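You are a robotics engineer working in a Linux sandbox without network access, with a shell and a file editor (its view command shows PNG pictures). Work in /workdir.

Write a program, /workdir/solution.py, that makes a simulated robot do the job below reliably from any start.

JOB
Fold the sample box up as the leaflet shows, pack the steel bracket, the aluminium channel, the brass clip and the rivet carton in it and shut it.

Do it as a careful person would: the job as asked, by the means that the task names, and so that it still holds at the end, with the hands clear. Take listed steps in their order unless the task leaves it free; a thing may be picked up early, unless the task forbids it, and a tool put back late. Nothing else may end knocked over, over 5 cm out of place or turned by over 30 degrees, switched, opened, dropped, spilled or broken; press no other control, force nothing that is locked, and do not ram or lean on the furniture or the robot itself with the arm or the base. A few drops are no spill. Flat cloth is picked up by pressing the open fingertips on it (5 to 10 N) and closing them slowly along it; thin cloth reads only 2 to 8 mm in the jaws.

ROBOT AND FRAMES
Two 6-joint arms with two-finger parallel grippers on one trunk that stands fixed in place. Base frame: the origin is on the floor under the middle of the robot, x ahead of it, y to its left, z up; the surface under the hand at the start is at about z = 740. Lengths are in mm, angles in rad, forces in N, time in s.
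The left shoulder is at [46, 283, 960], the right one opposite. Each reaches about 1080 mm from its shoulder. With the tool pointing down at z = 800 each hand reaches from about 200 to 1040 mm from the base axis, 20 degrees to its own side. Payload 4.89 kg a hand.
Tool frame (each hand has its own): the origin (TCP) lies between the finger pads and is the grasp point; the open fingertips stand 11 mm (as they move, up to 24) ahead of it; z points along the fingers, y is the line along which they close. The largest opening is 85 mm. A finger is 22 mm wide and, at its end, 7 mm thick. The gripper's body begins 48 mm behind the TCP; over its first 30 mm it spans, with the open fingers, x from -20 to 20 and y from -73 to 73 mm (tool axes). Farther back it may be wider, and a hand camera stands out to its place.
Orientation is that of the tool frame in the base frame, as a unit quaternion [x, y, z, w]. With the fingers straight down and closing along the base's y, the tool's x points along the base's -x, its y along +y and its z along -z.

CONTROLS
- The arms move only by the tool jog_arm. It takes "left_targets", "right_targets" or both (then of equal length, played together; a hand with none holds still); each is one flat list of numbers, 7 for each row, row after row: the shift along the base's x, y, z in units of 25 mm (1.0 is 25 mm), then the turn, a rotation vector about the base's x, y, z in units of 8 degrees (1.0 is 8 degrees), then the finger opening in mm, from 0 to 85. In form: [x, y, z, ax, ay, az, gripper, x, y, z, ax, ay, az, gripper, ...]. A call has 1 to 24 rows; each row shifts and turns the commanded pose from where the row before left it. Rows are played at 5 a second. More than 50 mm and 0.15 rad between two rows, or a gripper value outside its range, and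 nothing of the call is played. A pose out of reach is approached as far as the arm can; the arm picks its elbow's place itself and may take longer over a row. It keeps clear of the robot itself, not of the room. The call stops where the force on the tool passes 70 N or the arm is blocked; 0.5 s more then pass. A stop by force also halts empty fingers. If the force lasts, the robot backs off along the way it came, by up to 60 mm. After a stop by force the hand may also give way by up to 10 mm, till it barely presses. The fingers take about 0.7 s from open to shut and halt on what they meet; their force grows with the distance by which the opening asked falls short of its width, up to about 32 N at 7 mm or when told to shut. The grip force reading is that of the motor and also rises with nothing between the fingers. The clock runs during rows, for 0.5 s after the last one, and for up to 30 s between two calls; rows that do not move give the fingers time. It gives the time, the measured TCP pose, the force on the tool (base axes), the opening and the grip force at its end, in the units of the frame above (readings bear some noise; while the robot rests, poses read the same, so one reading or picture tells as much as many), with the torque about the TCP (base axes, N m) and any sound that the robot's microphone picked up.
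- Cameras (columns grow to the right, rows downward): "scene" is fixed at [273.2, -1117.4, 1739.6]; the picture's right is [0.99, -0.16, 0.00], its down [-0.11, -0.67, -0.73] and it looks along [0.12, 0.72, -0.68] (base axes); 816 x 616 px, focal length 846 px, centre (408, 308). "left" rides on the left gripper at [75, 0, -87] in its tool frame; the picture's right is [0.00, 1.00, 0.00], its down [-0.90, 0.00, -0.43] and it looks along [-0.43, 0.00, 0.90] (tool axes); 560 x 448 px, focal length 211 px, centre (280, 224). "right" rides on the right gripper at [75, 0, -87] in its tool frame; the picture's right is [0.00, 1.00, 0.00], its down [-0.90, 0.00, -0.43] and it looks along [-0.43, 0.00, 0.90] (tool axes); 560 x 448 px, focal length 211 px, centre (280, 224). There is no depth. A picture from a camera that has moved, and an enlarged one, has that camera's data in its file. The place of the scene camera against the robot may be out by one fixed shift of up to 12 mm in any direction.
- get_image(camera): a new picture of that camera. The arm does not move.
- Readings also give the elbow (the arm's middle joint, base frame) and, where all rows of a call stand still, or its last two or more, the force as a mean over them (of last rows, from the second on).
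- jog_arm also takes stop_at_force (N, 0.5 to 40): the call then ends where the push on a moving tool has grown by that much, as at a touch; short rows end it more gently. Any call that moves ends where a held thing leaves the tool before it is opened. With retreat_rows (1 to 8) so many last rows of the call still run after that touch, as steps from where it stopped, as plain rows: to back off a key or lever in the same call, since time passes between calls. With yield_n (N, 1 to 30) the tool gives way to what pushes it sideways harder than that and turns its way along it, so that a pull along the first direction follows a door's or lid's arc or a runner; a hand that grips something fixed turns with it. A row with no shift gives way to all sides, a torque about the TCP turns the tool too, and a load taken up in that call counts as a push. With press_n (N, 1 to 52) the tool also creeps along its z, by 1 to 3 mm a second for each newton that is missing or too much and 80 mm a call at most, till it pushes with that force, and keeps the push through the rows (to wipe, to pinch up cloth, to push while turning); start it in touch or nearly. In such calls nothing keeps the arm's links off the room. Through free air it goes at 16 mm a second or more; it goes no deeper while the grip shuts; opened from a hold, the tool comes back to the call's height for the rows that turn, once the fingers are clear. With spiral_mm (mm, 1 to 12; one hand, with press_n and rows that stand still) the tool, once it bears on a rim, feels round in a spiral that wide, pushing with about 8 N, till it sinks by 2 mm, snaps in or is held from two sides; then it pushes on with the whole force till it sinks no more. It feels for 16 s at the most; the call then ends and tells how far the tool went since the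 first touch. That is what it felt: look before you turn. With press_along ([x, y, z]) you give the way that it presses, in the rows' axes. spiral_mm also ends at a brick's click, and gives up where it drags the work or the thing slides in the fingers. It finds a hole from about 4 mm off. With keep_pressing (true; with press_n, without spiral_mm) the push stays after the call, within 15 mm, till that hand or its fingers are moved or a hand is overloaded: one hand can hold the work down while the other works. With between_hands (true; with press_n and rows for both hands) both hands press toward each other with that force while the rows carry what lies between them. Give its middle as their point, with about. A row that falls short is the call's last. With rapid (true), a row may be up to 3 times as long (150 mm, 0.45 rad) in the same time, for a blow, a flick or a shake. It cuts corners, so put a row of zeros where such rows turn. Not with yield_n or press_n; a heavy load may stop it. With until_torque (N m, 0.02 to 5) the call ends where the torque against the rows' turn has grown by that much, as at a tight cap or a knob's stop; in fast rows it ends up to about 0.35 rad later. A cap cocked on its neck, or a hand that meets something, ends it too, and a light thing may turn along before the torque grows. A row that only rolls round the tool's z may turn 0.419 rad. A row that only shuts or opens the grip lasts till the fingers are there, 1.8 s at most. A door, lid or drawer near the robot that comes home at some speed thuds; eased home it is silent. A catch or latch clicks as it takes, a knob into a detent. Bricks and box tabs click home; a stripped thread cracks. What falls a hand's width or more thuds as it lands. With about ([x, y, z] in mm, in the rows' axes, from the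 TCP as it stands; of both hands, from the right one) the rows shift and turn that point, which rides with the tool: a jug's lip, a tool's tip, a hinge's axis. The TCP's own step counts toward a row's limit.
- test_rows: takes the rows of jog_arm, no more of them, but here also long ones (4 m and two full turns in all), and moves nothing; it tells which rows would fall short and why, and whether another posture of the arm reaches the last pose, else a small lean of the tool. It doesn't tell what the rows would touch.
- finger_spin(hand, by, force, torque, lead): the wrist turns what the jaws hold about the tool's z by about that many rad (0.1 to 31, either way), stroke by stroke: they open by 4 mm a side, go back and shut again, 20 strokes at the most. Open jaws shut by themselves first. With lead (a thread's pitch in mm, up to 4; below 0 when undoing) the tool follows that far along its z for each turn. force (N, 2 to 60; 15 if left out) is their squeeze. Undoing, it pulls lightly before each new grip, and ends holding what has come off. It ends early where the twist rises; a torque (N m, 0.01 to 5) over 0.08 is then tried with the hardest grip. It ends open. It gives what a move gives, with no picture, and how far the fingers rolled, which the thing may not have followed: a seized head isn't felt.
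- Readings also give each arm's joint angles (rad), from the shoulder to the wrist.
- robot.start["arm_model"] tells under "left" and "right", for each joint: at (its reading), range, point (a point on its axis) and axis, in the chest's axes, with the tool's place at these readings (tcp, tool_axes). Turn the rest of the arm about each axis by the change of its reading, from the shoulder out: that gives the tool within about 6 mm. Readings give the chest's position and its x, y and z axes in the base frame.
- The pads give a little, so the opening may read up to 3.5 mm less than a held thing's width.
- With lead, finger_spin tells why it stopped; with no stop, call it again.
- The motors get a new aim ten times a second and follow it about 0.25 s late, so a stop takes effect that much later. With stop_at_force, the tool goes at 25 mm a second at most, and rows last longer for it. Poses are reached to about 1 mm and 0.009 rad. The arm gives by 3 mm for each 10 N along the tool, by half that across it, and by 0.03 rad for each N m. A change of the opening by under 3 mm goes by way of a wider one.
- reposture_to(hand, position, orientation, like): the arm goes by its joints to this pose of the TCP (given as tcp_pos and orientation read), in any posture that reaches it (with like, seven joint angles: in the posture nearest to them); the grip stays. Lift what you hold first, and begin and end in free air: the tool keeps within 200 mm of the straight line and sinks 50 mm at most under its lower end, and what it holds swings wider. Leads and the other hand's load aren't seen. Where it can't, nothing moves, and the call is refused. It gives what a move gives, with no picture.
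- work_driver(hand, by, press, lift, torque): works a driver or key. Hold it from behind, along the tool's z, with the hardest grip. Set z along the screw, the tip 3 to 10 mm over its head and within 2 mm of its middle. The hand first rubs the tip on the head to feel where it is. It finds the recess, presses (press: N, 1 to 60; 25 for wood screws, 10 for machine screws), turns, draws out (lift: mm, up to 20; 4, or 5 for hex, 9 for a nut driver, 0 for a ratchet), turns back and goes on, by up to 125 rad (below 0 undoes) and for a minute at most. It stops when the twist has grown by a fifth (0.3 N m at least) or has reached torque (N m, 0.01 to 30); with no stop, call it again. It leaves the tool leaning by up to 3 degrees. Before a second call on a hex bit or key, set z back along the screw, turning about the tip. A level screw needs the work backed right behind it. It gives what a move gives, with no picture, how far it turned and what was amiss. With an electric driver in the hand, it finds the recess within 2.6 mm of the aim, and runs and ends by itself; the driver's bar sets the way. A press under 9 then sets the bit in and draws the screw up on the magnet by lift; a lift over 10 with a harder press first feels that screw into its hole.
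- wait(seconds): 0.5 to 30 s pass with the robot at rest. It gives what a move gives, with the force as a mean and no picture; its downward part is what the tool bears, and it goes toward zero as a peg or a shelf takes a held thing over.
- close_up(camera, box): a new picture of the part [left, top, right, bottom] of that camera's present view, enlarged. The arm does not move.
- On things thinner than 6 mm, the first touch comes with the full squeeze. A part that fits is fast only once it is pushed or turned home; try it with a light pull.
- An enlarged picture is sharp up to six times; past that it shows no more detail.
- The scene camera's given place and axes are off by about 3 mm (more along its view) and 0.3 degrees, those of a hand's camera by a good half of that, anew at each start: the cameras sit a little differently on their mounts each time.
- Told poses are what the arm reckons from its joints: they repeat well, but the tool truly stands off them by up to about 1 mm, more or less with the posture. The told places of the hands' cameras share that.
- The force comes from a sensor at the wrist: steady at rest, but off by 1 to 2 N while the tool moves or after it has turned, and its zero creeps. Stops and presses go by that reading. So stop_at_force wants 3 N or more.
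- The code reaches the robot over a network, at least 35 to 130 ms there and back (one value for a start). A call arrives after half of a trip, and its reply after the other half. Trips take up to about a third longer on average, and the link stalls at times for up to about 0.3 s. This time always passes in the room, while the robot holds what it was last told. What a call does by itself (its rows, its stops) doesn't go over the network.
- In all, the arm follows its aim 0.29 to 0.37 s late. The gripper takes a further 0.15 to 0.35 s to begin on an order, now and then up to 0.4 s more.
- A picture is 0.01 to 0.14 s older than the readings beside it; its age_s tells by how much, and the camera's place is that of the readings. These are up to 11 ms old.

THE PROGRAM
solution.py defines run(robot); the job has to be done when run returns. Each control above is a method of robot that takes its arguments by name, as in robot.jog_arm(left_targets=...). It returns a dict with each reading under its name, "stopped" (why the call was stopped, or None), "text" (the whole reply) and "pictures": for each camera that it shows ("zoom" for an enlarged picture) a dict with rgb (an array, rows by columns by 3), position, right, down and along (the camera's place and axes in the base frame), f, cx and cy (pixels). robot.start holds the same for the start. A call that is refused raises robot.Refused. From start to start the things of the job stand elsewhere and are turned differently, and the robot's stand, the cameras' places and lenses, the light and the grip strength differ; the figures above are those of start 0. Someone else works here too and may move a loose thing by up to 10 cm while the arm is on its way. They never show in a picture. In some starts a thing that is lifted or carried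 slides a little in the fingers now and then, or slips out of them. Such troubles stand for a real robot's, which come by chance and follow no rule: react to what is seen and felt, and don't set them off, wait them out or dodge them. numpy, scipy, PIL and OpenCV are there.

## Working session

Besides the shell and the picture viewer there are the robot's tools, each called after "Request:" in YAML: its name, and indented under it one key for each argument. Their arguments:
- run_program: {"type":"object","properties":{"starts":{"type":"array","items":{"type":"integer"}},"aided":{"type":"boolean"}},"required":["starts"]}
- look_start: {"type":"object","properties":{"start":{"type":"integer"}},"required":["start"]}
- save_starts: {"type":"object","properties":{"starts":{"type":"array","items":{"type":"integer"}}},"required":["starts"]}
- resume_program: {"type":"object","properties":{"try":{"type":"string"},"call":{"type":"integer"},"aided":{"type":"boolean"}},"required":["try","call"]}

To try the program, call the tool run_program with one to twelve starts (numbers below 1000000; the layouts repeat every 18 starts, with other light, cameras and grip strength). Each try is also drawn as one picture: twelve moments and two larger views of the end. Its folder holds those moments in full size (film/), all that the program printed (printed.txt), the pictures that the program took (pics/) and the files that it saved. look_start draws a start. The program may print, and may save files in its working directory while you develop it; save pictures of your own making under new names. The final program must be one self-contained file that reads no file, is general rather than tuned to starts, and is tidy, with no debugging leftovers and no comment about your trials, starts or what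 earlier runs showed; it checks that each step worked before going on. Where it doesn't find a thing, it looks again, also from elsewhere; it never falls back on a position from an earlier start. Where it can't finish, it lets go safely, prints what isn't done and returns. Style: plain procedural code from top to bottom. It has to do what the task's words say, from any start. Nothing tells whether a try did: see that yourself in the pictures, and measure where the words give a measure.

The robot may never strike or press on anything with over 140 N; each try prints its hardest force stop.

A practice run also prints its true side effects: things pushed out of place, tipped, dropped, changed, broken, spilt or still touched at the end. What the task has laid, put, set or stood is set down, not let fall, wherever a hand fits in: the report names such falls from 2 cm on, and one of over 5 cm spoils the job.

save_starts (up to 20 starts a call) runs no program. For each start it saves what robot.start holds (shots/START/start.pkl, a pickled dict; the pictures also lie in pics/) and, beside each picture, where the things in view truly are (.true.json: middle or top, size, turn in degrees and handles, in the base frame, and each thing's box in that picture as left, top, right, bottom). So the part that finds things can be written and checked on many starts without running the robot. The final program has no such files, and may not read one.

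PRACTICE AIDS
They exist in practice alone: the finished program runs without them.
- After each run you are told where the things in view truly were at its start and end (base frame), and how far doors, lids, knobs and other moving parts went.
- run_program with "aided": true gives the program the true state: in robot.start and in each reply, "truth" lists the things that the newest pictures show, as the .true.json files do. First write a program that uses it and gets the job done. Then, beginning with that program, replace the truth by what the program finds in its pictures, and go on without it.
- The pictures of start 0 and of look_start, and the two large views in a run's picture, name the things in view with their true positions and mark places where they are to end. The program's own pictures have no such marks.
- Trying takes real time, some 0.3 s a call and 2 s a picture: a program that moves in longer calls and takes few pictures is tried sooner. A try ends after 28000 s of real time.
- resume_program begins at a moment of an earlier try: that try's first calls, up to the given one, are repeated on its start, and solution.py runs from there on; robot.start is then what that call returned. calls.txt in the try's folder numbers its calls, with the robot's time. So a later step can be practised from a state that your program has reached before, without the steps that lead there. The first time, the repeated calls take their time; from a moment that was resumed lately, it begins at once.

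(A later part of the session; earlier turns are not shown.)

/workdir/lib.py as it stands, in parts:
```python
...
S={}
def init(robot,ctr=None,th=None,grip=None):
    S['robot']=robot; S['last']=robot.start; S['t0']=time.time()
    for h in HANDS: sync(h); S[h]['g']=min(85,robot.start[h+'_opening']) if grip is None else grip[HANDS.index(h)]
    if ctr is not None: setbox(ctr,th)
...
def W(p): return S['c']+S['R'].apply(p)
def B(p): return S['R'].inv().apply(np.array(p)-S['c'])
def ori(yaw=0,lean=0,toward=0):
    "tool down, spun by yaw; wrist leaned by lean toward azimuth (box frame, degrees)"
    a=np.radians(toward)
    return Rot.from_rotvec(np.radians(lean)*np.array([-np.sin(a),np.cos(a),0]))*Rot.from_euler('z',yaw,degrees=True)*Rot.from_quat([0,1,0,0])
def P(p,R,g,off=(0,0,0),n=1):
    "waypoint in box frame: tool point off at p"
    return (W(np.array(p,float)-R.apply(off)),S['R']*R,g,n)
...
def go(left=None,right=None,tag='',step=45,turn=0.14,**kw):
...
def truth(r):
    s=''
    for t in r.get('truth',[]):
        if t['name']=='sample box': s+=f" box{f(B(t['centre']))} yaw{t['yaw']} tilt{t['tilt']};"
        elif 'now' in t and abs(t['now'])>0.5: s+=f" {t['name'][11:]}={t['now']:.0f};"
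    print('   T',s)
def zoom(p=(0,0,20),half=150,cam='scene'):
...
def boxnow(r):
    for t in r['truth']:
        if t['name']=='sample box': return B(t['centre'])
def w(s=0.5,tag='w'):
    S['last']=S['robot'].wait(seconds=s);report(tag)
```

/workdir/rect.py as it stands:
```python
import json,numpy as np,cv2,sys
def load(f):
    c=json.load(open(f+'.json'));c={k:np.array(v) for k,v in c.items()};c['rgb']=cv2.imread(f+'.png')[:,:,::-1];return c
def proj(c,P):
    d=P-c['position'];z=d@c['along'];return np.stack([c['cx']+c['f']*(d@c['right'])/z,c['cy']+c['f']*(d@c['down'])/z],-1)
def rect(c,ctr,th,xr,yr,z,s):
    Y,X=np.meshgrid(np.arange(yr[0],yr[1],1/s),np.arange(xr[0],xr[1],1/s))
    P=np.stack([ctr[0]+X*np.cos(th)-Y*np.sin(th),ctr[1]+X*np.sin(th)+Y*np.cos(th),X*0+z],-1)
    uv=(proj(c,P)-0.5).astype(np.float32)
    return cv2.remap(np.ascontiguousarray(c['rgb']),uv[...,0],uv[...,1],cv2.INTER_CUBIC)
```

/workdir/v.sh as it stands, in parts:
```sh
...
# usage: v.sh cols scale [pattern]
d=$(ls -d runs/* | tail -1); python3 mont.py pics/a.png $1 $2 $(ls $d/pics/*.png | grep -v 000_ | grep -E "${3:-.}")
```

Request:
run_program:
  starts: [10]
  aided: true

```text
start 10: the program ran to its end; ended at 19 s after 20 calls; force stops 0; side effects: sample box is still touched; sample box left side is still touched; picture: runs/013_start10/film.png
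truly, at the start (base frame, mm): sample box middle [458.0, -70.0, 741.0], turned 179.0 degrees; steel bracket middle [309.0, 122.0, 749.0], turned 63.0 degrees; sample box inside top [458.0, -72.0, 743.0], turned 179.0 degrees; aluminium channel middle [380.0, 311.0, 749.0], turned -77.0 degrees; brass clip middle [407.0, 166.0, 749.0], turned 112.0 degrees; rivet carton middle [293.0, 238.0, 749.0], turned -120.0 degrees; box leaflet middle [763.0, -105.0, 873.0], turned -83.0 degrees; sample box left side middle [564.0, -73.0, 741.0], turned to 0.0 degrees (shut 90.0, open 0.0); sample box left back ear middle [561.0, -183.0, 741.0], turned to 0.0 degrees (shut 90.0, open 0.0); sample box inner wall middle [462.0, 95.0, 741.0], turned to 0.0 degrees (shut 90.0, open 0.0); sample box left front ear middle [566.0, 40.0, 741.0], turned to -0.0 degrees (shut 90.0, open 0.0); sample box wall top middle [461.0, 68.0, 741.0], turned to -0.0 degrees (shut 90.0, open 0.0); sample box back wall middle [455.0, -181.0, 741.0], turned to -0.0 degrees (shut 90.0, open 0.0); sample box left lid wing middle [548.0, -292.0, 741.0], turned to 0.0 degrees (shut 90.0, open 0.0); sample box front wall middle [461.0, 40.0, 741.0], turned to -0.0 degrees (shut 90.0, open 0.0); sample box lid middle [453.0, -286.0, 741.0], turned to 0.0 degrees (shut 90.0, open 0.0)
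truly, at the end (base frame, mm): sample box middle [458.0, -70.0, 741.0], turned 179.0 degrees; steel bracket middle [309.0, 122.0, 749.0], turned 63.0 degrees; sample box inside top [458.0, -72.0, 743.0], turned 179.0 degrees; aluminium channel middle [380.0, 311.0, 749.0], turned -77.0 degrees; brass clip middle [407.0, 166.0, 749.0], turned 112.0 degrees; rivet carton middle [293.0, 238.0, 749.0], turned -120.0 degrees; sample box left side middle [564.0, -73.0, 741.0], turned to -0.0 degrees (shut 90.0, open 0.0); sample box right side middle [352.0, -68.0, 741.0], turned to 0.0 degrees (shut 90.0, open 0.0); sample box right back ear middle [350.0, -178.0, 742.0], turned to 0.1 degrees (shut 90.0, open 0.0); sample box left back ear middle [561.0, -183.0, 742.0], turned to 0.2 degrees (shut 90.0, open 0.0); sample box back wall middle [455.0, -181.0, 741.0], turned to 0.1 degrees (shut 90.0, open 0.0); sample box left front ear middle [566.0, 39.0, 742.0], turned to 0.1 degrees (shut 90.0, open 0.0); sample box front wall middle [461.0, 40.0, 741.0], turned to 0.0 degrees (shut 90.0, open 0.0); sample box right front ear middle [355.0, 45.0, 742.0], turned to 0.0 degrees (shut 90.0, open 0.0); sample box wall top middle [461.0, 68.0, 742.0], turned to -0.0 degrees (shut 90.0, open 0.0); sample box inner wall middle [462.0, 95.0, 742.0], turned to -0.0 degrees (shut 90.0, open 0.0)
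truly, parts that move: sample box left side turns from 90 (shut) to 0 (open) degrees: 0 at the start, 0 to 0 on the way, -0 at the end; sample box left back ear turns from 90 (shut) to 0 (open) degrees: 0 at the start, 0 to 0.2 on the way, 0.2 at the end; sample box inner wall turns from 90 (shut) to 0 (open) degrees: 0 at the start, 0 to 0 on the way, -0 at the end; sample box left front ear turns from 90 (shut) to 0 (open) degrees: -0 at the start, -0 to 0.1 on the way, 0.1 at the end; sample box wall top turns from 90 (shut) to 0 (open) degrees: -0 at the start, -0 to -0 on the way, -0 at the end; sample box back wall turns from 90 (shut) to 0 (open) degrees: -0 at the start, -0 to 0.1 on the way, 0.1 at the end; sample box left lid wing turns from 90 (shut) to 0 (open) degrees: 0 at the start, 0 to 0 on the way, 0 at the end; sample box front wall turns from 90 (shut) to 0 (open) degrees: -0 at the start, -0 to -0 on the way, 0 at the end
   ! stopped in row 8 (right hand): touch
touch t7/5 r p(-94.4,-29.8,20.7) e(0.5,0.2,3.1) a0.3 F(0.5,-0.3,0.5) g85.3
z -0.37401806856039244
L press t9/7 l p(70.5,-15.6,16.8) e(0.5,-1.1,19.3) a0.4 F(-7.2,1.8,41.3) g85.7
pre t10/9 r p(-81.7,-30.2,22.9) e(-1.8,-0.2,2.7) a0.7 F(-3.3,0.2,5.0) g85.7
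   T  box(0.0,0.0,1.0) yaw179.0 tilt0;
(2, 4) t12/11 r p(-81.2,-30.4,23.4) e(-1.3,-0.4,0.6) a0.3 F(0.4,-0.2,0.9) g85.3
   T  box(0.0,0.0,1.0) yaw179.0 tilt0;
(7, 10) t13/14 r p(-80.6,-30.2,26.8) e(-1.2,-0.2,0.1) a0.4 F(0.0,0.0,-1.1) g85.3
   T  box(0.0,0.0,1.0) yaw179.0 tilt0;
(13, 16) t14/16 r p(-79.2,-29.8,30.4) e(-0.7,0.2,-0.1) a0.4 F(0.5,-0.5,-0.7) g85.3
   T  box(0.0,0.0,1.0) yaw179.0 tilt0;
(20, 24) t15/19 r p(-77.4,-29.9,35.7) e(-0.7,0.1,0.2) a0.4 F(0.3,-0.4,-1.2) g85.3
   T  box(0.0,0.0,1.0) yaw179.0 tilt0;
(30, 36) t16/21 r p(-74.1,-30.1,42.6) e(-1.3,-0.1,0.4) a0.4 F(0.1,0.0,-0.8) g85.3
   T  box(0.0,0.0,1.0) yaw179.0 tilt0;
(43, 50) t18/23 r p(-67.8,-29.9,49.1) e(-1.3,0.1,0.2) a0.4 F(-0.1,0.1,-1.1) g85.3
   T  box(0.0,0.0,1.0) yaw179.0 tilt0;
off t19/25 r p(-96.8,-30.9,60.6) e(-0.9,-0.9,0.0) a0.4 F(0.7,0.0,-0.5) g85.3
   T  box(0.0,0.0,1.0) yaw179.0 tilt0;
end t19/27 l p(70.7,-15.7,16.8) e(0.7,-1.2,19.3) a0.4 F(-4.4,-0.2,41.0) g85.7 r p(-96.8,-30.9,60.6) e(-0.9,-0.9,0.0) a0.4 F(0.7,0.0,-0.5) g85.3
```

```bash
cd /workdir; cat > solution.py <<'E'
import sys; sys.path.insert(0,'/workdir')
from lib import *
def run(robot):
    init(robot,(458,-70),-1.4)
    RL=ori(90,30,90);T85=(0,0,11);H=(70,-20)
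    go(left=P((*H,120),RL,85,T85),right=P((-170,-50,150),ori(-90),30),tag=None)
    def look(): truth(robot.close_up(camera='right',box=[220,180,340,276]))
    for RR,g,C,pre in ((ori(-90,12,180),25,(0,-12.5,23),7),(ori(-90,18,180),25,(0,-12.5,23),7),(ori(-90,6,180),0,(0,4.7,24),6),(ori(-90,25,180),15,(0,-7.5,23.5),7),(ori(0),0,(-10,0,24),5)):
        Y=-30
        go(left=P((*H,8),RL,85,T85),right=[P((-136,Y,20),RR,g,C),P((-134,Y,4),RR,g,C,n=2)],tag=None)
        go(right=P((-134,Y,-3),RR,g,C,n=8),stop_at_force=3,tag=None)
        z=(B(S['right']['p'])+RR.apply(C))[2]-0.8;print('z',z)
        go(left=P((*H,-9),RL,85,T85,n=4),tag=None)
        def arc(a,pre,n=1): a=np.radians(a);r=48.5-pre; return P((-81.5-r*np.cos(a),Y,z+r*np.sin(a)),RR,g,C,n=n)
        go(right=[arc(0,p) for p in (0,pre/2,pre)],tag='pre')
        for A in ((3,7),(10,14)):
            go(right=[arc(a,pre) for a in A],tag=f'{A}');look()
        go(right=P((-138,Y,12),RR,g,C),tag='off')
    look()
E
```

```text
(no output)
```

Request:
run_program:
  starts: [10]
  aided: true

```text
start 10: the program ran to its end; ended at 52 s after 47 calls; force stops 0; side effects: sample box is still touched; sample box left side is still touched; picture: runs/014_start10/film.png
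truly, at the start (base frame, mm): sample box middle [458.0, -70.0, 741.0], turned 179.0 degrees; steel bracket middle [309.0, 122.0, 749.0], turned 63.0 degrees; sample box inside top [458.0, -72.0, 743.0], turned 179.0 degrees; aluminium channel middle [380.0, 311.0, 749.0], turned -77.0 degrees; brass clip middle [407.0, 166.0, 749.0], turned 112.0 degrees; rivet carton middle [293.0, 238.0, 749.0], turned -120.0 degrees; box leaflet middle [763.0, -105.0, 873.0], turned -83.0 degrees; sample box left side middle [564.0, -73.0, 741.0], turned to 0.0 degrees (shut 90.0, open 0.0); sample box left back ear middle [561.0, -183.0, 741.0], turned to 0.0 degrees (shut 90.0, open 0.0); sample box inner wall middle [462.0, 95.0, 741.0], turned to 0.0 degrees (shut 90.0, open 0.0); sample box left front ear middle [566.0, 40.0, 741.0], turned to -0.0 degrees (shut 90.0, open 0.0); sample box wall top middle [461.0, 68.0, 741.0], turned to -0.0 degrees (shut 90.0, open 0.0); sample box back wall middle [455.0, -181.0, 741.0], turned to -0.0 degrees (shut 90.0, open 0.0); sample box left lid wing middle [548.0, -292.0, 741.0], turned to 0.0 degrees (shut 90.0, open 0.0); sample box front wall middle [461.0, 40.0, 741.0], turned to -0.0 degrees (shut 90.0, open 0.0); sample box lid middle [453.0, -286.0, 741.0], turned to 0.0 degrees (shut 90.0, open 0.0)
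truly, at the end (base frame, mm): sample box middle [460.0, -71.0, 741.0], turned 179.0 degrees; steel bracket middle [309.0, 122.0, 749.0], turned 63.0 degrees; sample box inside top [460.0, -73.0, 743.0], turned 179.0 degrees; aluminium channel middle [380.0, 311.0, 749.0], turned -77.0 degrees; brass clip middle [407.0, 166.0, 749.0], turned 112.0 degrees; rivet carton middle [293.0, 238.0, 749.0], turned -120.0 degrees; sample box left side middle [566.0, -73.0, 741.0], turned to -0.0 degrees (shut 90.0, open 0.0); sample box right side middle [354.0, -68.0, 741.0], turned to 0.0 degrees (shut 90.0, open 0.0); sample box right back ear middle [352.0, -178.0, 742.0], turned to 0.2 degrees (shut 90.0, open 0.0); sample box left back ear middle [563.0, -184.0, 742.0], turned to 0.2 degrees (shut 90.0, open 0.0); sample box back wall middle [457.0, -182.0, 741.0], turned to 0.1 degrees (shut 90.0, open 0.0); sample box left front ear middle [568.0, 39.0, 742.0], turned to 0.1 degrees (shut 90.0, open 0.0); sample box front wall middle [463.0, 40.0, 741.0], turned to 0.0 degrees (shut 90.0, open 0.0); sample box right front ear middle [357.0, 44.0, 742.0], turned to 0.1 degrees (shut 90.0, open 0.0); sample box wall top middle [463.0, 67.0, 742.0], turned to -0.0 degrees (shut 90.0, open 0.0); sample box inner wall middle [464.0, 94.0, 742.0], turned to -0.0 degrees (shut 90.0, open 0.0)
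truly, parts that move: sample box left side turns from 90 (shut) to 0 (open) degrees: 0 at the start, 0 to 0 on the way, -0 at the end; sample box left back ear turns from 90 (shut) to 0 (open) degrees: 0 at the start, 0 to 0.2 on the way, 0.2 at the end; sample box inner wall turns from 90 (shut) to 0 (open) degrees: 0 at the start, 0 to 0 on the way, -0 at the end; sample box left front ear turns from 90 (shut) to 0 (open) degrees: -0 at the start, -0 to 0.1 on the way, 0.1 at the end; sample box wall top turns from 90 (shut) to 0 (open) degrees: -0 at the start, -0 to -0 on the way, -0 at the end; sample box back wall turns from 90 (shut) to 0 (open) degrees: -0 at the start, -0 to 0.1 on the way, 0.1 at the end; sample box left lid wing turns from 90 (shut) to 0 (open) degrees: 0 at the start, 0 to 0 on the way, 0 at the end; sample box front wall turns from 90 (shut) to 0 (open) degrees: -0 at the start, -0 to -0 on the way, 0 at the end
   ! stopped in row 5 (right hand): touch
z 1.403709047900432
pre t9/10 r p(-116.4,-29.7,29.4) e(-0.9,0.3,2.9) a0.3 F(-4.8,-0.3,7.3) g25.9
(3, 7) t11/12 r p(-115.3,-29.9,31.7) e(-0.1,0.1,0.1) a0.5 F(-0.1,-0.0,-0.6) g25.2
   T  box(0.0,0.0,1.0) yaw179.0 tilt0;
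(10, 14) t12/14 r p(-114.4,-29.7,36.9) e(-0.1,0.3,0.4) a0.5 F(-0.2,-0.0,-0.9) g25.2
   T  box(0.0,0.0,1.0) yaw179.0 tilt0;
off t13/17 r p(-130.6,-30.1,37.4) e(-0.0,-0.1,0.3) a0.3 F(0.2,0.2,-0.5) g25.2
   ! stopped in row 4 (right hand): touch
z 1.9629876955246182
pre t18/24 r p(-119.7,-30.2,30.5) e(-1.5,-0.2,2.8) a0.3 F(-4.8,-0.6,7.6) g25.9
(3, 7) t20/25 r p(-117.9,-30.5,32.6) e(0.0,-0.5,-0.2) a0.4 F(0.2,-0.1,-0.4) g25.2
   T  box(0.0,0.0,1.0) yaw179.0 tilt0;
(10, 14) t21/27 r p(-116.9,-30.0,38.0) e(0.1,0.0,0.3) a0.3 F(0.1,-0.1,-0.9) g25.2
   T  box(0.0,0.0,1.0) yaw179.0 tilt0;
off t22/29 r p(-133.0,-30.1,38.4) e(0.2,-0.1,0.7) a0.3 F(0.9,-0.3,-0.6) g25.2
   ! stopped in row 6 (right hand): touch
z 0.32275828851940314
pre t28/37 r p(-132.2,-30.6,26.7) e(-1.0,-0.6,3.0) a0.3 F(-4.1,-0.1,7.2) g0.0
(3, 7) t29/38 r p(-131.3,-30.8,29.0) e(-0.4,-0.8,0.1) a0.3 F(-0.1,0.1,-0.6) g0.0
   T  box(0.0,0.0,1.0) yaw179.0 tilt0;
(10, 14) t30/41 r p(-130.2,-30.7,34.5) e(-0.3,-0.7,0.5) a0.3 F(-0.2,0.3,-0.4) g0.0
   T  box(0.0,0.0,1.0) yaw179.0 tilt0;
off t31/43 r p(-145.3,-30.3,36.0) e(-0.1,-0.3,0.6) a0.3 F(0.7,0.4,-0.5) g0.0
   ! stopped in row 4 (right hand): touch
z 2.3321300415835013
pre t37/50 r p(-127.9,-29.7,29.6) e(-1.8,0.3,2.8) a0.3 F(-4.6,-0.0,6.8) g15.1
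(3, 7) t38/52 r p(-125.4,-30.2,32.0) e(0.4,-0.2,0.1) a0.3 F(-0.1,-0.5,-0.5) g14.8
   T  box(0.0,0.0,1.0) yaw179.0 tilt0;
(10, 14) t40/54 r p(-124.6,-29.6,36.6) e(0.3,0.4,-0.2) a0.3 F(0.1,0.0,-0.9) g14.8
   T  box(0.0,-1.0,1.0) yaw179.0 tilt0;
off t41/57 r p(-141.0,-29.7,36.9) e(0.1,0.3,0.4) a0.4 F(0.5,-0.1,-0.5) g14.8
   ! stopped in row 6 (right hand): touch
z -0.6999999999999773
pre t49/68 r p(-138.4,-30.1,24.4) e(-3.4,-0.1,1.1) a0.3 F(-11.3,-1.0,4.4) g0.0
(3, 7) t50/74 r p(-138.0,-29.9,27.7) e(-3.3,0.1,-0.9) a0.6 F(-8.9,-1.5,-2.0) g0.0
   T  box(2.0,-1.0,1.0) yaw179.0 tilt0; right side=4;
(10, 14) t51/77 r p(-136.9,-30.5,32.1) e(-3.2,-0.5,-1.7) a0.6 F(-9.1,-0.4,-3.1) g0.0
   T  box(2.0,-1.0,1.0) yaw179.0 tilt0; right side=10;
off t52/80 r p(-147.6,-30.1,36.5) e(0.4,-0.1,0.5) a0.3 F(-0.1,-0.0,-0.2) g0.0
   T  box(2.0,-1.0,1.0) yaw179.0 tilt0;
```

```bash
cd /workdir; cat > solution.py <<'E'
import sys; sys.path.insert(0,'/workdir')
from lib import *
def run(robot):
    init(robot,(458,-70),-1.4)
    RL=ori(0,35,70);T=(0,0,24);H=(50,0)
    RR,g,C,pre=ori(0),0,(-10,0,24),8
    Y=-10
    go(left=P((*H,120),RL,0,T),right=P((-170,-50,150),RR,0),tag=None)
    def look(): zoom((-60,0,10),120)
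    go(left=P((*H,12),RL,0,T),right=[P((-136,Y,20),RR,g,C),P((-134,Y,4),RR,g,C,n=2)],tag=None)
    go(right=P((-134,Y,-3),RR,g,C,n=8),stop_at_force=3,tag=None)
    z=(B(S['right']['p'])+RR.apply(C))[2]-1.5;print('z',z)
    go(left=P((*H,-9),RL,0,T,n=4),tag='hold')
    def arc(a,pre,n=1): a=np.radians(a);r=48.5-pre; return P((-81.5-r*np.cos(a),Y,z+r*np.sin(a)),RR,g,C,n=n)
    def arc2(a,r=36): a=np.radians(a); return P((-81.5-r*np.cos(a)-1.5*np.sin(a),Y,1.5+r*np.sin(a)-1.5*np.cos(a)),RR,g,C)
    go(right=[arc(0,p) for p in (0,pre/2,pre)],tag='pre')
    for A in ((4,9,14),(18,22),(27,33),(40,47,55)):
        go(right=[arc(a,pre) for a in A],tag=f'{A}');look()
    go(right=[P((-95,Y,36),RR,g,C),arc2(90)],tag='90');look()
    go(right=P((-125,Y,25),RR,g,C,n=3),tag='off');look()
    go(right=[arc2(a) for a in (75,90,110,130)],tag='130');look()
    go(right=[arc2(110),arc2(90),P((-120,Y,30),RR,g,C,n=3)],tag='off');look()
    go(right=[arc2(a) for a in (75,90,110,130,150,165,173)],tag='173');look()
    go(right=[arc2(150),arc2(130),arc2(110),arc2(90),P((-120,Y,30),RR,g,C,n=3)],tag='off');look()
    go(right=[arc2(a) for a in (75,90,110,130,150,165,173)],tag='173');w(15)
    go(right=[arc2(150),arc2(130),arc2(110),arc2(90),P((-120,Y,30),RR,g,C,n=3)],tag='off');look();w(20);look()
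E
```

```text
(no output)
```

Request:
run_program:
  starts: [10]
  aided: true

```text
start 10: the program ran to its end; ended at 65 s after 31 calls; force stops 0; side effects: sample box is still touched; picture: runs/015_start10/film.png
truly, at the start (base frame, mm): sample box middle [458.0, -70.0, 741.0], turned 179.0 degrees; steel bracket middle [309.0, 122.0, 749.0], turned 63.0 degrees; sample box inside top [458.0, -72.0, 743.0], turned 179.0 degrees; aluminium channel middle [380.0, 311.0, 749.0], turned -77.0 degrees; brass clip middle [407.0, 166.0, 749.0], turned 112.0 degrees; rivet carton middle [293.0, 238.0, 749.0], turned -120.0 degrees; box leaflet middle [763.0, -105.0, 873.0], turned -83.0 degrees; sample box left side middle [564.0, -73.0, 741.0], turned to 0.0 degrees (shut 90.0, open 0.0); sample box left back ear middle [561.0, -183.0, 741.0], turned to 0.0 degrees (shut 90.0, open 0.0); sample box inner wall middle [462.0, 95.0, 741.0], turned to 0.0 degrees (shut 90.0, open 0.0); sample box left front ear middle [566.0, 40.0, 741.0], turned to -0.0 degrees (shut 90.0, open 0.0); sample box wall top middle [461.0, 68.0, 741.0], turned to -0.0 degrees (shut 90.0, open 0.0); sample box back wall middle [455.0, -181.0, 741.0], turned to -0.0 degrees (shut 90.0, open 0.0); sample box left lid wing middle [548.0, -292.0, 741.0], turned to 0.0 degrees (shut 90.0, open 0.0); sample box front wall middle [461.0, 40.0, 741.0], turned to -0.0 degrees (shut 90.0, open 0.0); sample box lid middle [453.0, -286.0, 741.0], turned to 0.0 degrees (shut 90.0, open 0.0)
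truly, at the end (base frame, mm): sample box middle [463.0, -71.0, 741.0], turned 179.0 degrees; steel bracket middle [309.0, 122.0, 749.0], turned 63.0 degrees; sample box inside top [463.0, -73.0, 743.0], turned 179.0 degrees; aluminium channel middle [380.0, 311.0, 749.0], turned -77.0 degrees; brass clip middle [407.0, 166.0, 749.0], turned 112.0 degrees; rivet carton middle [293.0, 238.0, 749.0], turned -120.0 degrees; sample box left side middle [568.0, -73.0, 742.0], turned to 0.2 degrees (shut 90.0, open 0.0); sample box right side middle [384.0, -69.0, 766.0], turned to 96.0 degrees (shut 90.0, open 0.0); sample box right back ear middle [363.0, -171.0, 767.0], turned to -44.2 degrees (shut 90.0, open 0.0); sample box front wall middle [465.0, 40.0, 742.0], turned to 0.0 degrees (shut 90.0, open 0.0); sample box left front ear middle [571.0, 39.0, 742.0], turned to 0.0 degrees (shut 90.0, open 0.0); sample box right front ear middle [366.0, 35.0, 768.0], turned to -44.2 degrees (shut 90.0, open 0.0); sample box left back ear middle [566.0, -183.0, 742.0], turned to 0.2 degrees (shut 90.0, open 0.0); sample box wall top middle [466.0, 67.0, 742.0], turned to -0.0 degrees (shut 90.0, open 0.0); sample box back wall middle [460.0, -182.0, 742.0], turned to 0.2 degrees (shut 90.0, open 0.0); sample box inner wall middle [467.0, 94.0, 742.0], turned to -0.0 degrees (shut 90.0, open 0.0)
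truly, parts that move: sample box left side turns from 90 (shut) to 0 (open) degrees: 0 at the start, 0 to 0.2 on the way, 0.2 at the end; sample box left back ear turns from 90 (shut) to 0 (open) degrees: 0 at the start, 0 to 0.2 on the way, 0.2 at the end; sample box inner wall turns from 90 (shut) to 0 (open) degrees: 0 at the start, 0 to 0 on the way, -0 at the end; sample box left front ear turns from 90 (shut) to 0 (open) degrees: -0 at the start, -0 to -0 on the way, 0 at the end; sample box wall top turns from 90 (shut) to 0 (open) degrees: -0 at the start, -0 to -0 on the way, -0 at the end; sample box back wall turns from 90 (shut) to 0 (open) degrees: -0 at the start, -0 to 0.2 on the way, 0.2 at the end; sample box left lid wing turns from 90 (shut) to 0 (open) degrees: 0 at the start, 0 to 0 on the way, 0 at the end; sample box front wall turns from 90 (shut) to 0 (open) degrees: -0 at the start, -0 to -0 on the way, 0 at the end
   ! stopped in row 7 (right hand): touch
z -1.1000000000000227
hold t8/9 l p(54.4,13.6,24.2) e(-0.3,0.7,13.5) a1.1 F(-8.9,5.1,34.5) g0.0
pre t9/11 r p(-137.4,-9.5,24.3) e(-5.4,0.5,1.4) a0.6 F(-14.9,-1.3,8.4) g0.0
(4, 9, 14) t10/13 r p(-135.4,-9.9,30.7) e(-4.6,0.1,-2.0) a0.7 F(-12.1,-1.2,-2.5) g0.0
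   T  box(3.0,-0.9,1.0) yaw179.0 tilt0; right side=8;
(18, 22) t12/16 r p(-134.1,-10.4,35.9) e(-5.0,-0.4,-2.2) a0.8 F(-13.1,-0.8,-2.2) g0.0
   T  box(4.0,-0.9,1.0) yaw179.0 tilt0; right side=14;
(27, 33) t13/20 r p(-131.0,-10.0,43.3) e(-5.5,-0.0,-1.7) a0.8 F(-16.2,-0.9,-0.1) g0.0
   T  box(5.0,-0.9,1.0) yaw179.0 tilt0; right side=24;
(40, 47, 55) t14/25 r p(-120.8,-10.0,58.6) e(-6.1,0.0,2.5) a0.7 F(-18.2,-2.5,10.1) g0.0
   T  box(5.0,-0.9,1.0) yaw179.0 tilt0; right side=46;
90 t16/29 r p(-94.3,-9.3,61.4) e(-1.3,0.7,-0.1) a0.4 F(-3.9,0.3,1.0) g0.0
   T  box(5.0,-0.9,1.0) yaw179.0 tilt0; right side=83;
off t17/33 r p(-134.6,-10.1,49.3) e(0.4,-0.1,0.3) a0.4 F(0.6,0.1,-0.3) g0.0
   T  box(5.0,-0.9,1.0) yaw179.0 tilt0; right side=40;
130 t18/39 r p(-70.2,-9.5,55.1) e(-0.7,0.5,1.1) a0.3 F(-3.7,-0.1,2.9) g0.0
   T  box(5.0,-0.9,1.0) yaw179.0 tilt0; right side=122;
off t20/44 r p(-130.0,-9.8,53.8) e(0.0,0.2,-0.2) a0.5 F(0.2,0.2,-0.9) g0.0
   T  box(5.0,-0.9,1.0) yaw179.0 tilt0; right side=61;
173 t22/50 r p(-59.1,-9.7,42.6) e(-3.1,0.3,11.2) a0.5 F(-16.4,-5.6,30.8) g0.0
   T  box(5.0,-0.9,1.0) yaw179.0 tilt0; right side=151; right back ear=-37; right front ear=-37;
off t25/56 r p(-129.4,-9.8,54.2) e(0.6,0.2,0.2) a0.6 F(0.8,-0.2,-0.6) g0.0
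   T  box(5.0,-0.9,1.0) yaw179.0 tilt0; right side=80; right back ear=-27; right front ear=-27;
173 t27/62 r p(-56.8,-9.4,37.8) e(-0.8,0.6,6.4) a0.6 F(-9.3,-2.0,17.4) g0.0
w t42/84 l p(59.1,13.3,24.3) e(4.4,0.4,13.6) a1.7 F(5.5,1.3,29.7) g0.0 r p(-56.6,-9.3,37.6) e(-0.6,0.7,6.2) a0.6 F(-8.2,-1.6,16.8) g0.0
off t45/88 r p(-129.5,-9.5,54.2) e(0.5,0.5,0.2) a0.6 F(0.3,-0.1,-0.4) g0.0
   T  box(5.0,-0.9,1.0) yaw179.0 tilt0; right side=96; right back ear=-44; right front ear=-44;
w t65/118 l p(58.8,13.3,24.4) e(4.1,0.4,13.7) a1.6 F(4.1,1.4,30.4) g0.0 r p(-129.5,-9.6,54.1) e(0.5,0.4,0.1) a0.5 F(0.1,-0.2,-0.5) g0.0
   T  box(5.0,-0.9,1.0) yaw179.0 tilt0; right side=96; right back ear=-44; right front ear=-44;
```

```bash
cd /workdir; cat > solution.py <<'E'
import sys; sys.path.insert(0,'/workdir')
from lib import *
def run(robot):
    init(robot,(463,-71),-1.4,(0,0))
    RR,g,C,pre=ori(0),0,(-10,0,24),8
    Y=-10
    def look(): zoom((-60,0,10),120)
    def arc2(a,r=36): a=np.radians(a); return P((-81.5-r*np.cos(a)-1.5*np.sin(a),Y,1.5+r*np.sin(a)-1.5*np.cos(a)),RR,g,C)
    IN=[arc2(a) for a in (75,90,110,122)];OUT=[arc2(110),arc2(90),P((-120,Y,30),RR,g,C,n=3)]
    go(right=IN,tag='in');look()
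    go(right=OUT,tag='off');look()
    go(right=(IN+OUT)*6,tag='off x6');look()
    go(right=IN,tag='in');w(30);look()
    go(right=OUT,tag='off');look()
    # work it back flat and up again
    def arc3(a,r=36): a=np.radians(a); return P((-81.5-r*np.cos(a)+1.5*np.sin(a),Y,1.5+r*np.sin(a)+1.5*np.cos(a)),RR,g,(10,0,24))
    for lo in (40,10):
        go(right=[P((-120,Y,60),RR,g,C),P((-60,Y,60),RR,g,C),arc3(90),arc3(70),arc3(50),arc3(lo,),arc3(lo)],tag=f'back {lo}');look()
        go(right=[arc3(50),arc3(70),arc3(90)],tag='off');look()
        go(right=[P((-60,Y,60),RR,g,C),P((-130,Y,60),RR,g,C),P((-130,Y,15),RR,g,C),P((-110,Y,30),RR,g,C)]+IN,tag='in');look()
        go(right=OUT,tag='off');look()
E
```

```text
(no output)
```

Request:
resume_program:
  try: "015_start10"
  call: 20
  aided: true

```text
start 10: the program ran to its end; ended at 88 s after 30 calls; force stops 0; side effects: sample box is still touched; picture: runs/016_start10/film.png
truly, at the start (base frame, mm): sample box middle [458.0, -70.0, 741.0], turned 179.0 degrees; steel bracket middle [309.0, 122.0, 749.0], turned 63.0 degrees; sample box inside top [458.0, -72.0, 743.0], turned 179.0 degrees; aluminium channel middle [380.0, 311.0, 749.0], turned -77.0 degrees; brass clip middle [407.0, 166.0, 749.0], turned 112.0 degrees; rivet carton middle [293.0, 238.0, 749.0], turned -120.0 degrees; box leaflet middle [763.0, -105.0, 873.0], turned -83.0 degrees; sample box left side middle [564.0, -73.0, 741.0], turned to 0.0 degrees (shut 90.0, open 0.0); sample box left back ear middle [561.0, -183.0, 741.0], turned to 0.0 degrees (shut 90.0, open 0.0); sample box inner wall middle [462.0, 95.0, 741.0], turned to 0.0 degrees (shut 90.0, open 0.0); sample box left front ear middle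 [566.0, 40.0, 741.0], turned to -0.0 degrees (shut 90.0, open 0.0); sample box wall top middle [461.0, 68.0, 741.0], turned to -0.0 degrees (shut 90.0, open 0.0); sample box back wall middle [455.0, -181.0, 741.0], turned to -0.0 degrees (shut 90.0, open 0.0); sample box left lid wing middle [548.0, -292.0, 741.0], turned to 0.0 degrees (shut 90.0, open 0.0); sample box front wall middle [461.0, 40.0, 741.0], turned to -0.0 degrees (shut 90.0, open 0.0); sample box lid middle [453.0, -286.0, 741.0], turned to 0.0 degrees (shut 90.0, open 0.0)
truly, at the end (base frame, mm): sample box middle [463.0, -71.0, 741.0], turned 179.0 degrees; steel bracket middle [309.0, 122.0, 749.0], turned 63.0 degrees; sample box inside top [463.0, -73.0, 743.0], turned 179.0 degrees; aluminium channel middle [380.0, 311.0, 749.0], turned -77.0 degrees; brass clip middle [407.0, 166.0, 749.0], turned 112.0 degrees; rivet carton middle [293.0, 238.0, 749.0], turned -120.0 degrees; sample box right side middle [369.0, -69.0, 763.0], turned to 60.6 degrees (shut 90.0, open 0.0); sample box left side middle [568.0, -73.0, 742.0], turned to 0.2 degrees (shut 90.0, open 0.0); sample box right back ear middle [367.0, -179.0, 762.0], turned to 0.1 degrees (shut 90.0, open 0.0); sample box front wall middle [465.0, 40.0, 742.0], turned to 0.0 degrees (shut 90.0, open 0.0); sample box left front ear middle [571.0, 39.0, 742.0], turned to 0.0 degrees (shut 90.0, open 0.0); sample box right front ear middle [372.0, 43.0, 762.0], turned to -0.0 degrees (shut 90.0, open 0.0); sample box left back ear middle [566.0, -184.0, 742.0], turned to 0.2 degrees (shut 90.0, open 0.0); sample box wall top middle [466.0, 67.0, 742.0], turned to -0.0 degrees (shut 90.0, open 0.0); sample box back wall middle [460.0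, -182.0, 741.0], turned to 0.1 degrees (shut 90.0, open 0.0); sample box inner wall middle [466.0, 94.0, 742.0], turned to -0.0 degrees (shut 90.0, open 0.0)
truly, parts that move: sample box left side turns from 90 (shut) to 0 (open) degrees: 0 at the start, 0 to 0.2 on the way, 0.2 at the end; sample box left back ear turns from 90 (shut) to 0 (open) degrees: 0 at the start, 0 to 0.2 on the way, 0.2 at the end; sample box inner wall turns from 90 (shut) to 0 (open) degrees: 0 at the start, 0 to 0 on the way, -0 at the end; sample box left front ear turns from 90 (shut) to 0 (open) degrees: -0 at the start, -0 to -0 on the way, 0 at the end; sample box wall top turns from 90 (shut) to 0 (open) degrees: -0 at the start, -0 to -0 on the way, -0 at the end; sample box back wall turns from 90 (shut) to 0 (open) degrees: -0 at the start, -0 to 0.1 on the way, 0.1 at the end; sample box left lid wing turns from 90 (shut) to 0 (open) degrees: 0 at the start, 0 to 0 on the way, 0 at the end; sample box front wall turns from 90 (shut) to 0 (open) degrees: -0 at the start, -0 to -0 on the way, 0 at the end
in t22/3 r p(-75.1,-10.1,56.8) e(-1.4,-0.1,-0.0) a0.4 F(-4.3,1.0,-0.2) g0.0
   T  box(0.0,0.0,1.0) yaw179.0 tilt0; right side=121;
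off t24/8 r p(-129.8,-10.0,54.4) e(0.2,0.0,0.4) a0.2 F(0.8,0.3,-0.6) g0.0
   T  box(0.0,0.0,1.0) yaw179.0 tilt0; right side=63;
off x6 t37/28 r p(-129.4,-10.2,54.2) e(0.6,-0.2,0.2) a0.2 F(0.5,-0.4,-0.5) g0.0
   T  box(0.0,0.0,1.0) yaw179.0 tilt0; right side=64;
in t39/32 r p(-74.7,-10.2,56.4) e(-1.0,-0.2,-0.4) a0.4 F(-4.3,0.7,0.1) g0.0
w t69/67 l p(53.7,14.1,24.3) e(-0.3,-0.1,0.0) a0.0 F(4.5,0.9,30.8) g0.0 r p(-74.4,-10.5,56.5) e(-0.7,-0.5,-0.3) a0.4 F(-4.1,-0.1,0.3) g0.0
   T  box(0.0,0.0,1.0) yaw179.0 tilt0; right side=122;
off t71/71 r p(-129.1,-9.8,54.6) e(0.9,0.2,0.6) a0.2 F(0.1,-0.2,-0.6) g0.0
   T  box(0.0,0.0,1.0) yaw179.0 tilt0; right side=72;
back 40 t73/75 r p(-96.9,-9.8,50.4) e(1.2,0.2,0.6) a0.2 F(1.8,-0.2,0.5) g0.0
   T  box(0.0,0.0,1.0) yaw179.0 tilt0; right side=40;
off t75/78 r p(-69.4,-10.4,61.5) e(0.6,-0.4,0.0) a0.3 F(-0.2,-0.1,-0.6) g0.0
   T  box(0.0,0.0,1.0) yaw179.0 tilt0; right side=58;
in t77/83 r p(-74.1,-9.8,57.0) e(-0.4,0.2,0.2) a0.4 F(-4.4,-0.1,-0.4) g0.0
   T  box(0.0,0.0,1.0) yaw179.0 tilt0; right side=122;
off t79/87 r p(-129.3,-9.8,54.1) e(0.7,0.2,0.1) a0.2 F(0.4,-0.3,-0.7) g0.0
   T  box(0.0,0.0,1.0) yaw179.0 tilt0; right side=72;
back 10 t82/92 r p(-105.7,-9.7,34.0) e(1.0,0.3,0.8) a0.2 F(1.2,-0.6,1.2) g0.0
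   T  box(0.0,0.0,1.0) yaw179.0 tilt0; right side=11;
off t83/95 r p(-69.7,-10.2,61.9) e(0.3,-0.2,0.4) a0.3 F(-0.2,-0.2,-0.3) g0.0
   T  box(0.0,0.0,1.0) yaw179.0 tilt0; right side=34;
in t86/101 r p(-74.4,-9.5,56.6) e(-0.7,0.5,-0.2) a0.4 F(-4.6,1.5,0.8) g0.0
   T  box(0.0,0.0,1.0) yaw179.0 tilt0; right side=122;
off t88/104 r p(-128.9,-9.4,54.1) e(1.1,0.6,0.1) a0.2 F(0.4,-0.1,-0.2) g0.0
   T  box(0.0,0.0,1.0) yaw179.0 tilt0; right side=61;
```

```bash
cd /workdir; cat > t.py <<'E'
from rect import *
import json
out=[]
for s in range(18):
    c=load(f'shots/{s}/pics/000_scene')
    im=rect(c,(0,0),0,(100,1000),(-750,450),740,0.25).copy()
    for x in (200,300,400,500,600,700,800): cv2.line(im,(0,(x-100)//4),(300,(x-100)//4),(255,255,0) if x==500 else (90,90,160),1)
    cv2.line(im,(187,0),(187,225),(255,255,0),1)
    im=np.ascontiguousarray(im[::-1,::-1]);cv2.putText(im,str(s),(3,18),0,0.6,(255,255,255),2);out.append(im)
cv2.imwrite('pics/a.png',np.vstack([np.hstack(out[i*6:i*6+6]) for i in range(3)])[:,:,::-1])
E
python3 t.py
```

```text
(no output)
```

View /workdir/pics/a.png

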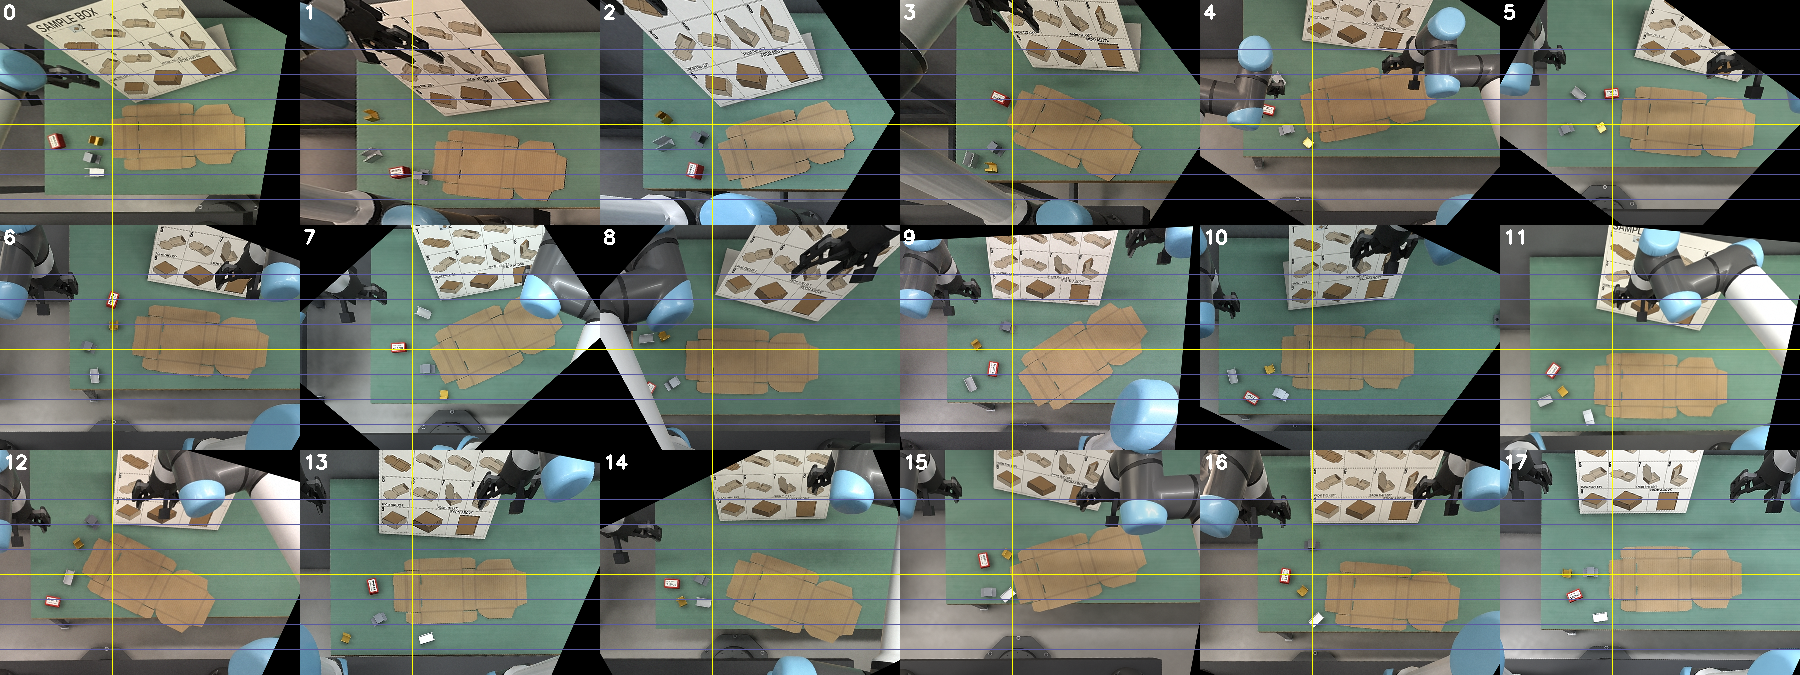

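```bash
cd /workdir; cat > fold.py <<'E'
from lib import *
TIP=(0,0,24)
def other(h): return 'left' if h=='right' else 'right'
def tip(h,off=TIP,measured=False):
    if measured:
        r=S['last'];return B(np.array(r[h+'_tcp_pos'])+Rot.from_quat(r[h+'_orientation']).apply(off))
    return B(S[h]['p']+S[h]['R'].apply(off))
def force(h): return S['R'].inv().apply(S['last'][h+'_ft_force'])
def rise(h,z=90,g=None):
    p=tip(h);return P((p[0],p[1],max(z,p[2])),S['R'].inv()*S[h]['R'],S[h]['g'] if g is None else g,TIP)
def look(p=(0,0,20),half=150): return zoom(p,half)
def reach(g): return float(np.interp(g,[0,20,40,60,85],[24,23.7,22,18.7,11.5]))

def pry(h,hinge,out,width,spot,RH,push=15,press=11):
    hinge=np.array([*hinge,0.]);out=np.array([*out,0.]);up=np.array([0,0,1.]);o=other(h)
    R=ori(0 if out[0] else (90 if h=='left' else -90))
    C=R.inv().apply(-10*out)+TIP
    def at(d,z,n=1): return P(hinge+d*out+z*up,R,0,C,n)
    go(**{h:[rise(h,70),at(width+5,70,2),at(width+5,6)],o:[rise(o,70),P((*spot,70),RH,0,TIP),P((*spot,14),RH,0,TIP)]},tag='near')
    go(**{h:at(width+5,-4,8)},stop_at_force=3,tag=None)
    z=tip(h)[2]-1.5;f0=force(h)
    go(**{o:P((*spot,3-press),RH,0,TIP,n=4)},tag='hold')
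    d=width-4
    go(**{h:[at(width+2,z),at(d,z,2)]},tag='pre')
    for i in range(3):
        F=(force(h)-f0)@out
        if F>push-2: break
        d-=np.clip((push-F)/2.0,1,4)
        go(**{h:at(d,z,2)},tag='pre')
    shift=(tip(h,C,True)-hinge)@out-(width-1)
    r=d-shift;print('shift',shift,'r',r)
    def arc(a):
        q=np.interp(a,[30,65],[r,width-3]);a=np.radians(a);return at(shift+q*np.cos(a),z+q*np.sin(a))
    go(**{h:[arc(a) for a in (4,9,14,20,27,35)]},tag='35')
    go(**{h:[arc(a) for a in (45,55,65)]},tag='65')
    return lambda d,z,n=1:at(d+shift,z,n)

def crease(h,at,r,angle,hold):
    def arc(a): a=np.radians(a);return at(r*np.cos(a)+1.5*np.sin(a),1.5+r*np.sin(a)-1.5*np.cos(a))
    go(**{h:[arc(a) for a in np.linspace(80,angle,8)]},tag='crease');w(hold)
    look()
    go(**{h:[arc(a) for a in np.linspace(angle-15,65,5)]},tag=None)
    look()

def side(s):
    at=pry('right',(s*81.5,0),(s,0),48.5,(-s*50,0),ori(0,35,90+s*15))
    crease('right',at,36,165,8)

def hold(h,spot,RH,press=5):
    return [rise(h,70),P((*spot,70),RH,0,TIP,n=2),P((*spot,12),RH,0,TIP),P((*spot,3-press),RH,0,TIP,n=3)]

def ear(h,s,e,gap,secs):
    "s: side, e: +1 front, -1 back"
    R=ori(90 if h=='left' else -90)
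    def at(a,g,z=22,n=1):
        a=np.radians(a);x=81.5-38*np.sin(a)+6+g/2
        return P((s*x,e*(83.5+38*np.cos(a)),z+reach(g)),R,g,n=n)
    def pinch(g,z=22,n=1): return P((s*(84-g/2),e*54,z+reach(g)),R,g,n=n)
    go(**{h:[rise(h,65),at(-85,0,65,2),at(-85,0)]+[at(a,0) for a in (-60,-40,-20)]+[at(0,20),at(20,40),at(40,55)]+[at(a,55) for a in (60,80,100,120,140)]},tag='sweep')
    go(**{h:[pinch(35,n=2),pinch(22,n=2),pinch(gap,n=3)]},tag='pinch');w(secs);look()
    go(**{h:[pinch(30,n=3),pinch(30,65)]},tag=None);look()
E
cat > solution.py <<'E'
import sys; sys.path.insert(0,'/workdir')
from fold import *
def run(robot):
    init(robot,(482,-190),1)
    go(left=P((50,100,200),ori(0,35,75),0),right=P((-140,0,200),ori(),0))
    side(-1);side(1)
    b=boxnow(look());S['c']=W((b[0],b[1],0))
    go(left=[rise('left',70),P((-120,110,70),ori(90),0,TIP)],right=hold('right',(0,-50),ori(0,35,-90)),tag='hold')
    ear('left',-1,1,10,2);ear('left',1,1,16,2)
E
```

```text
(no output)
```

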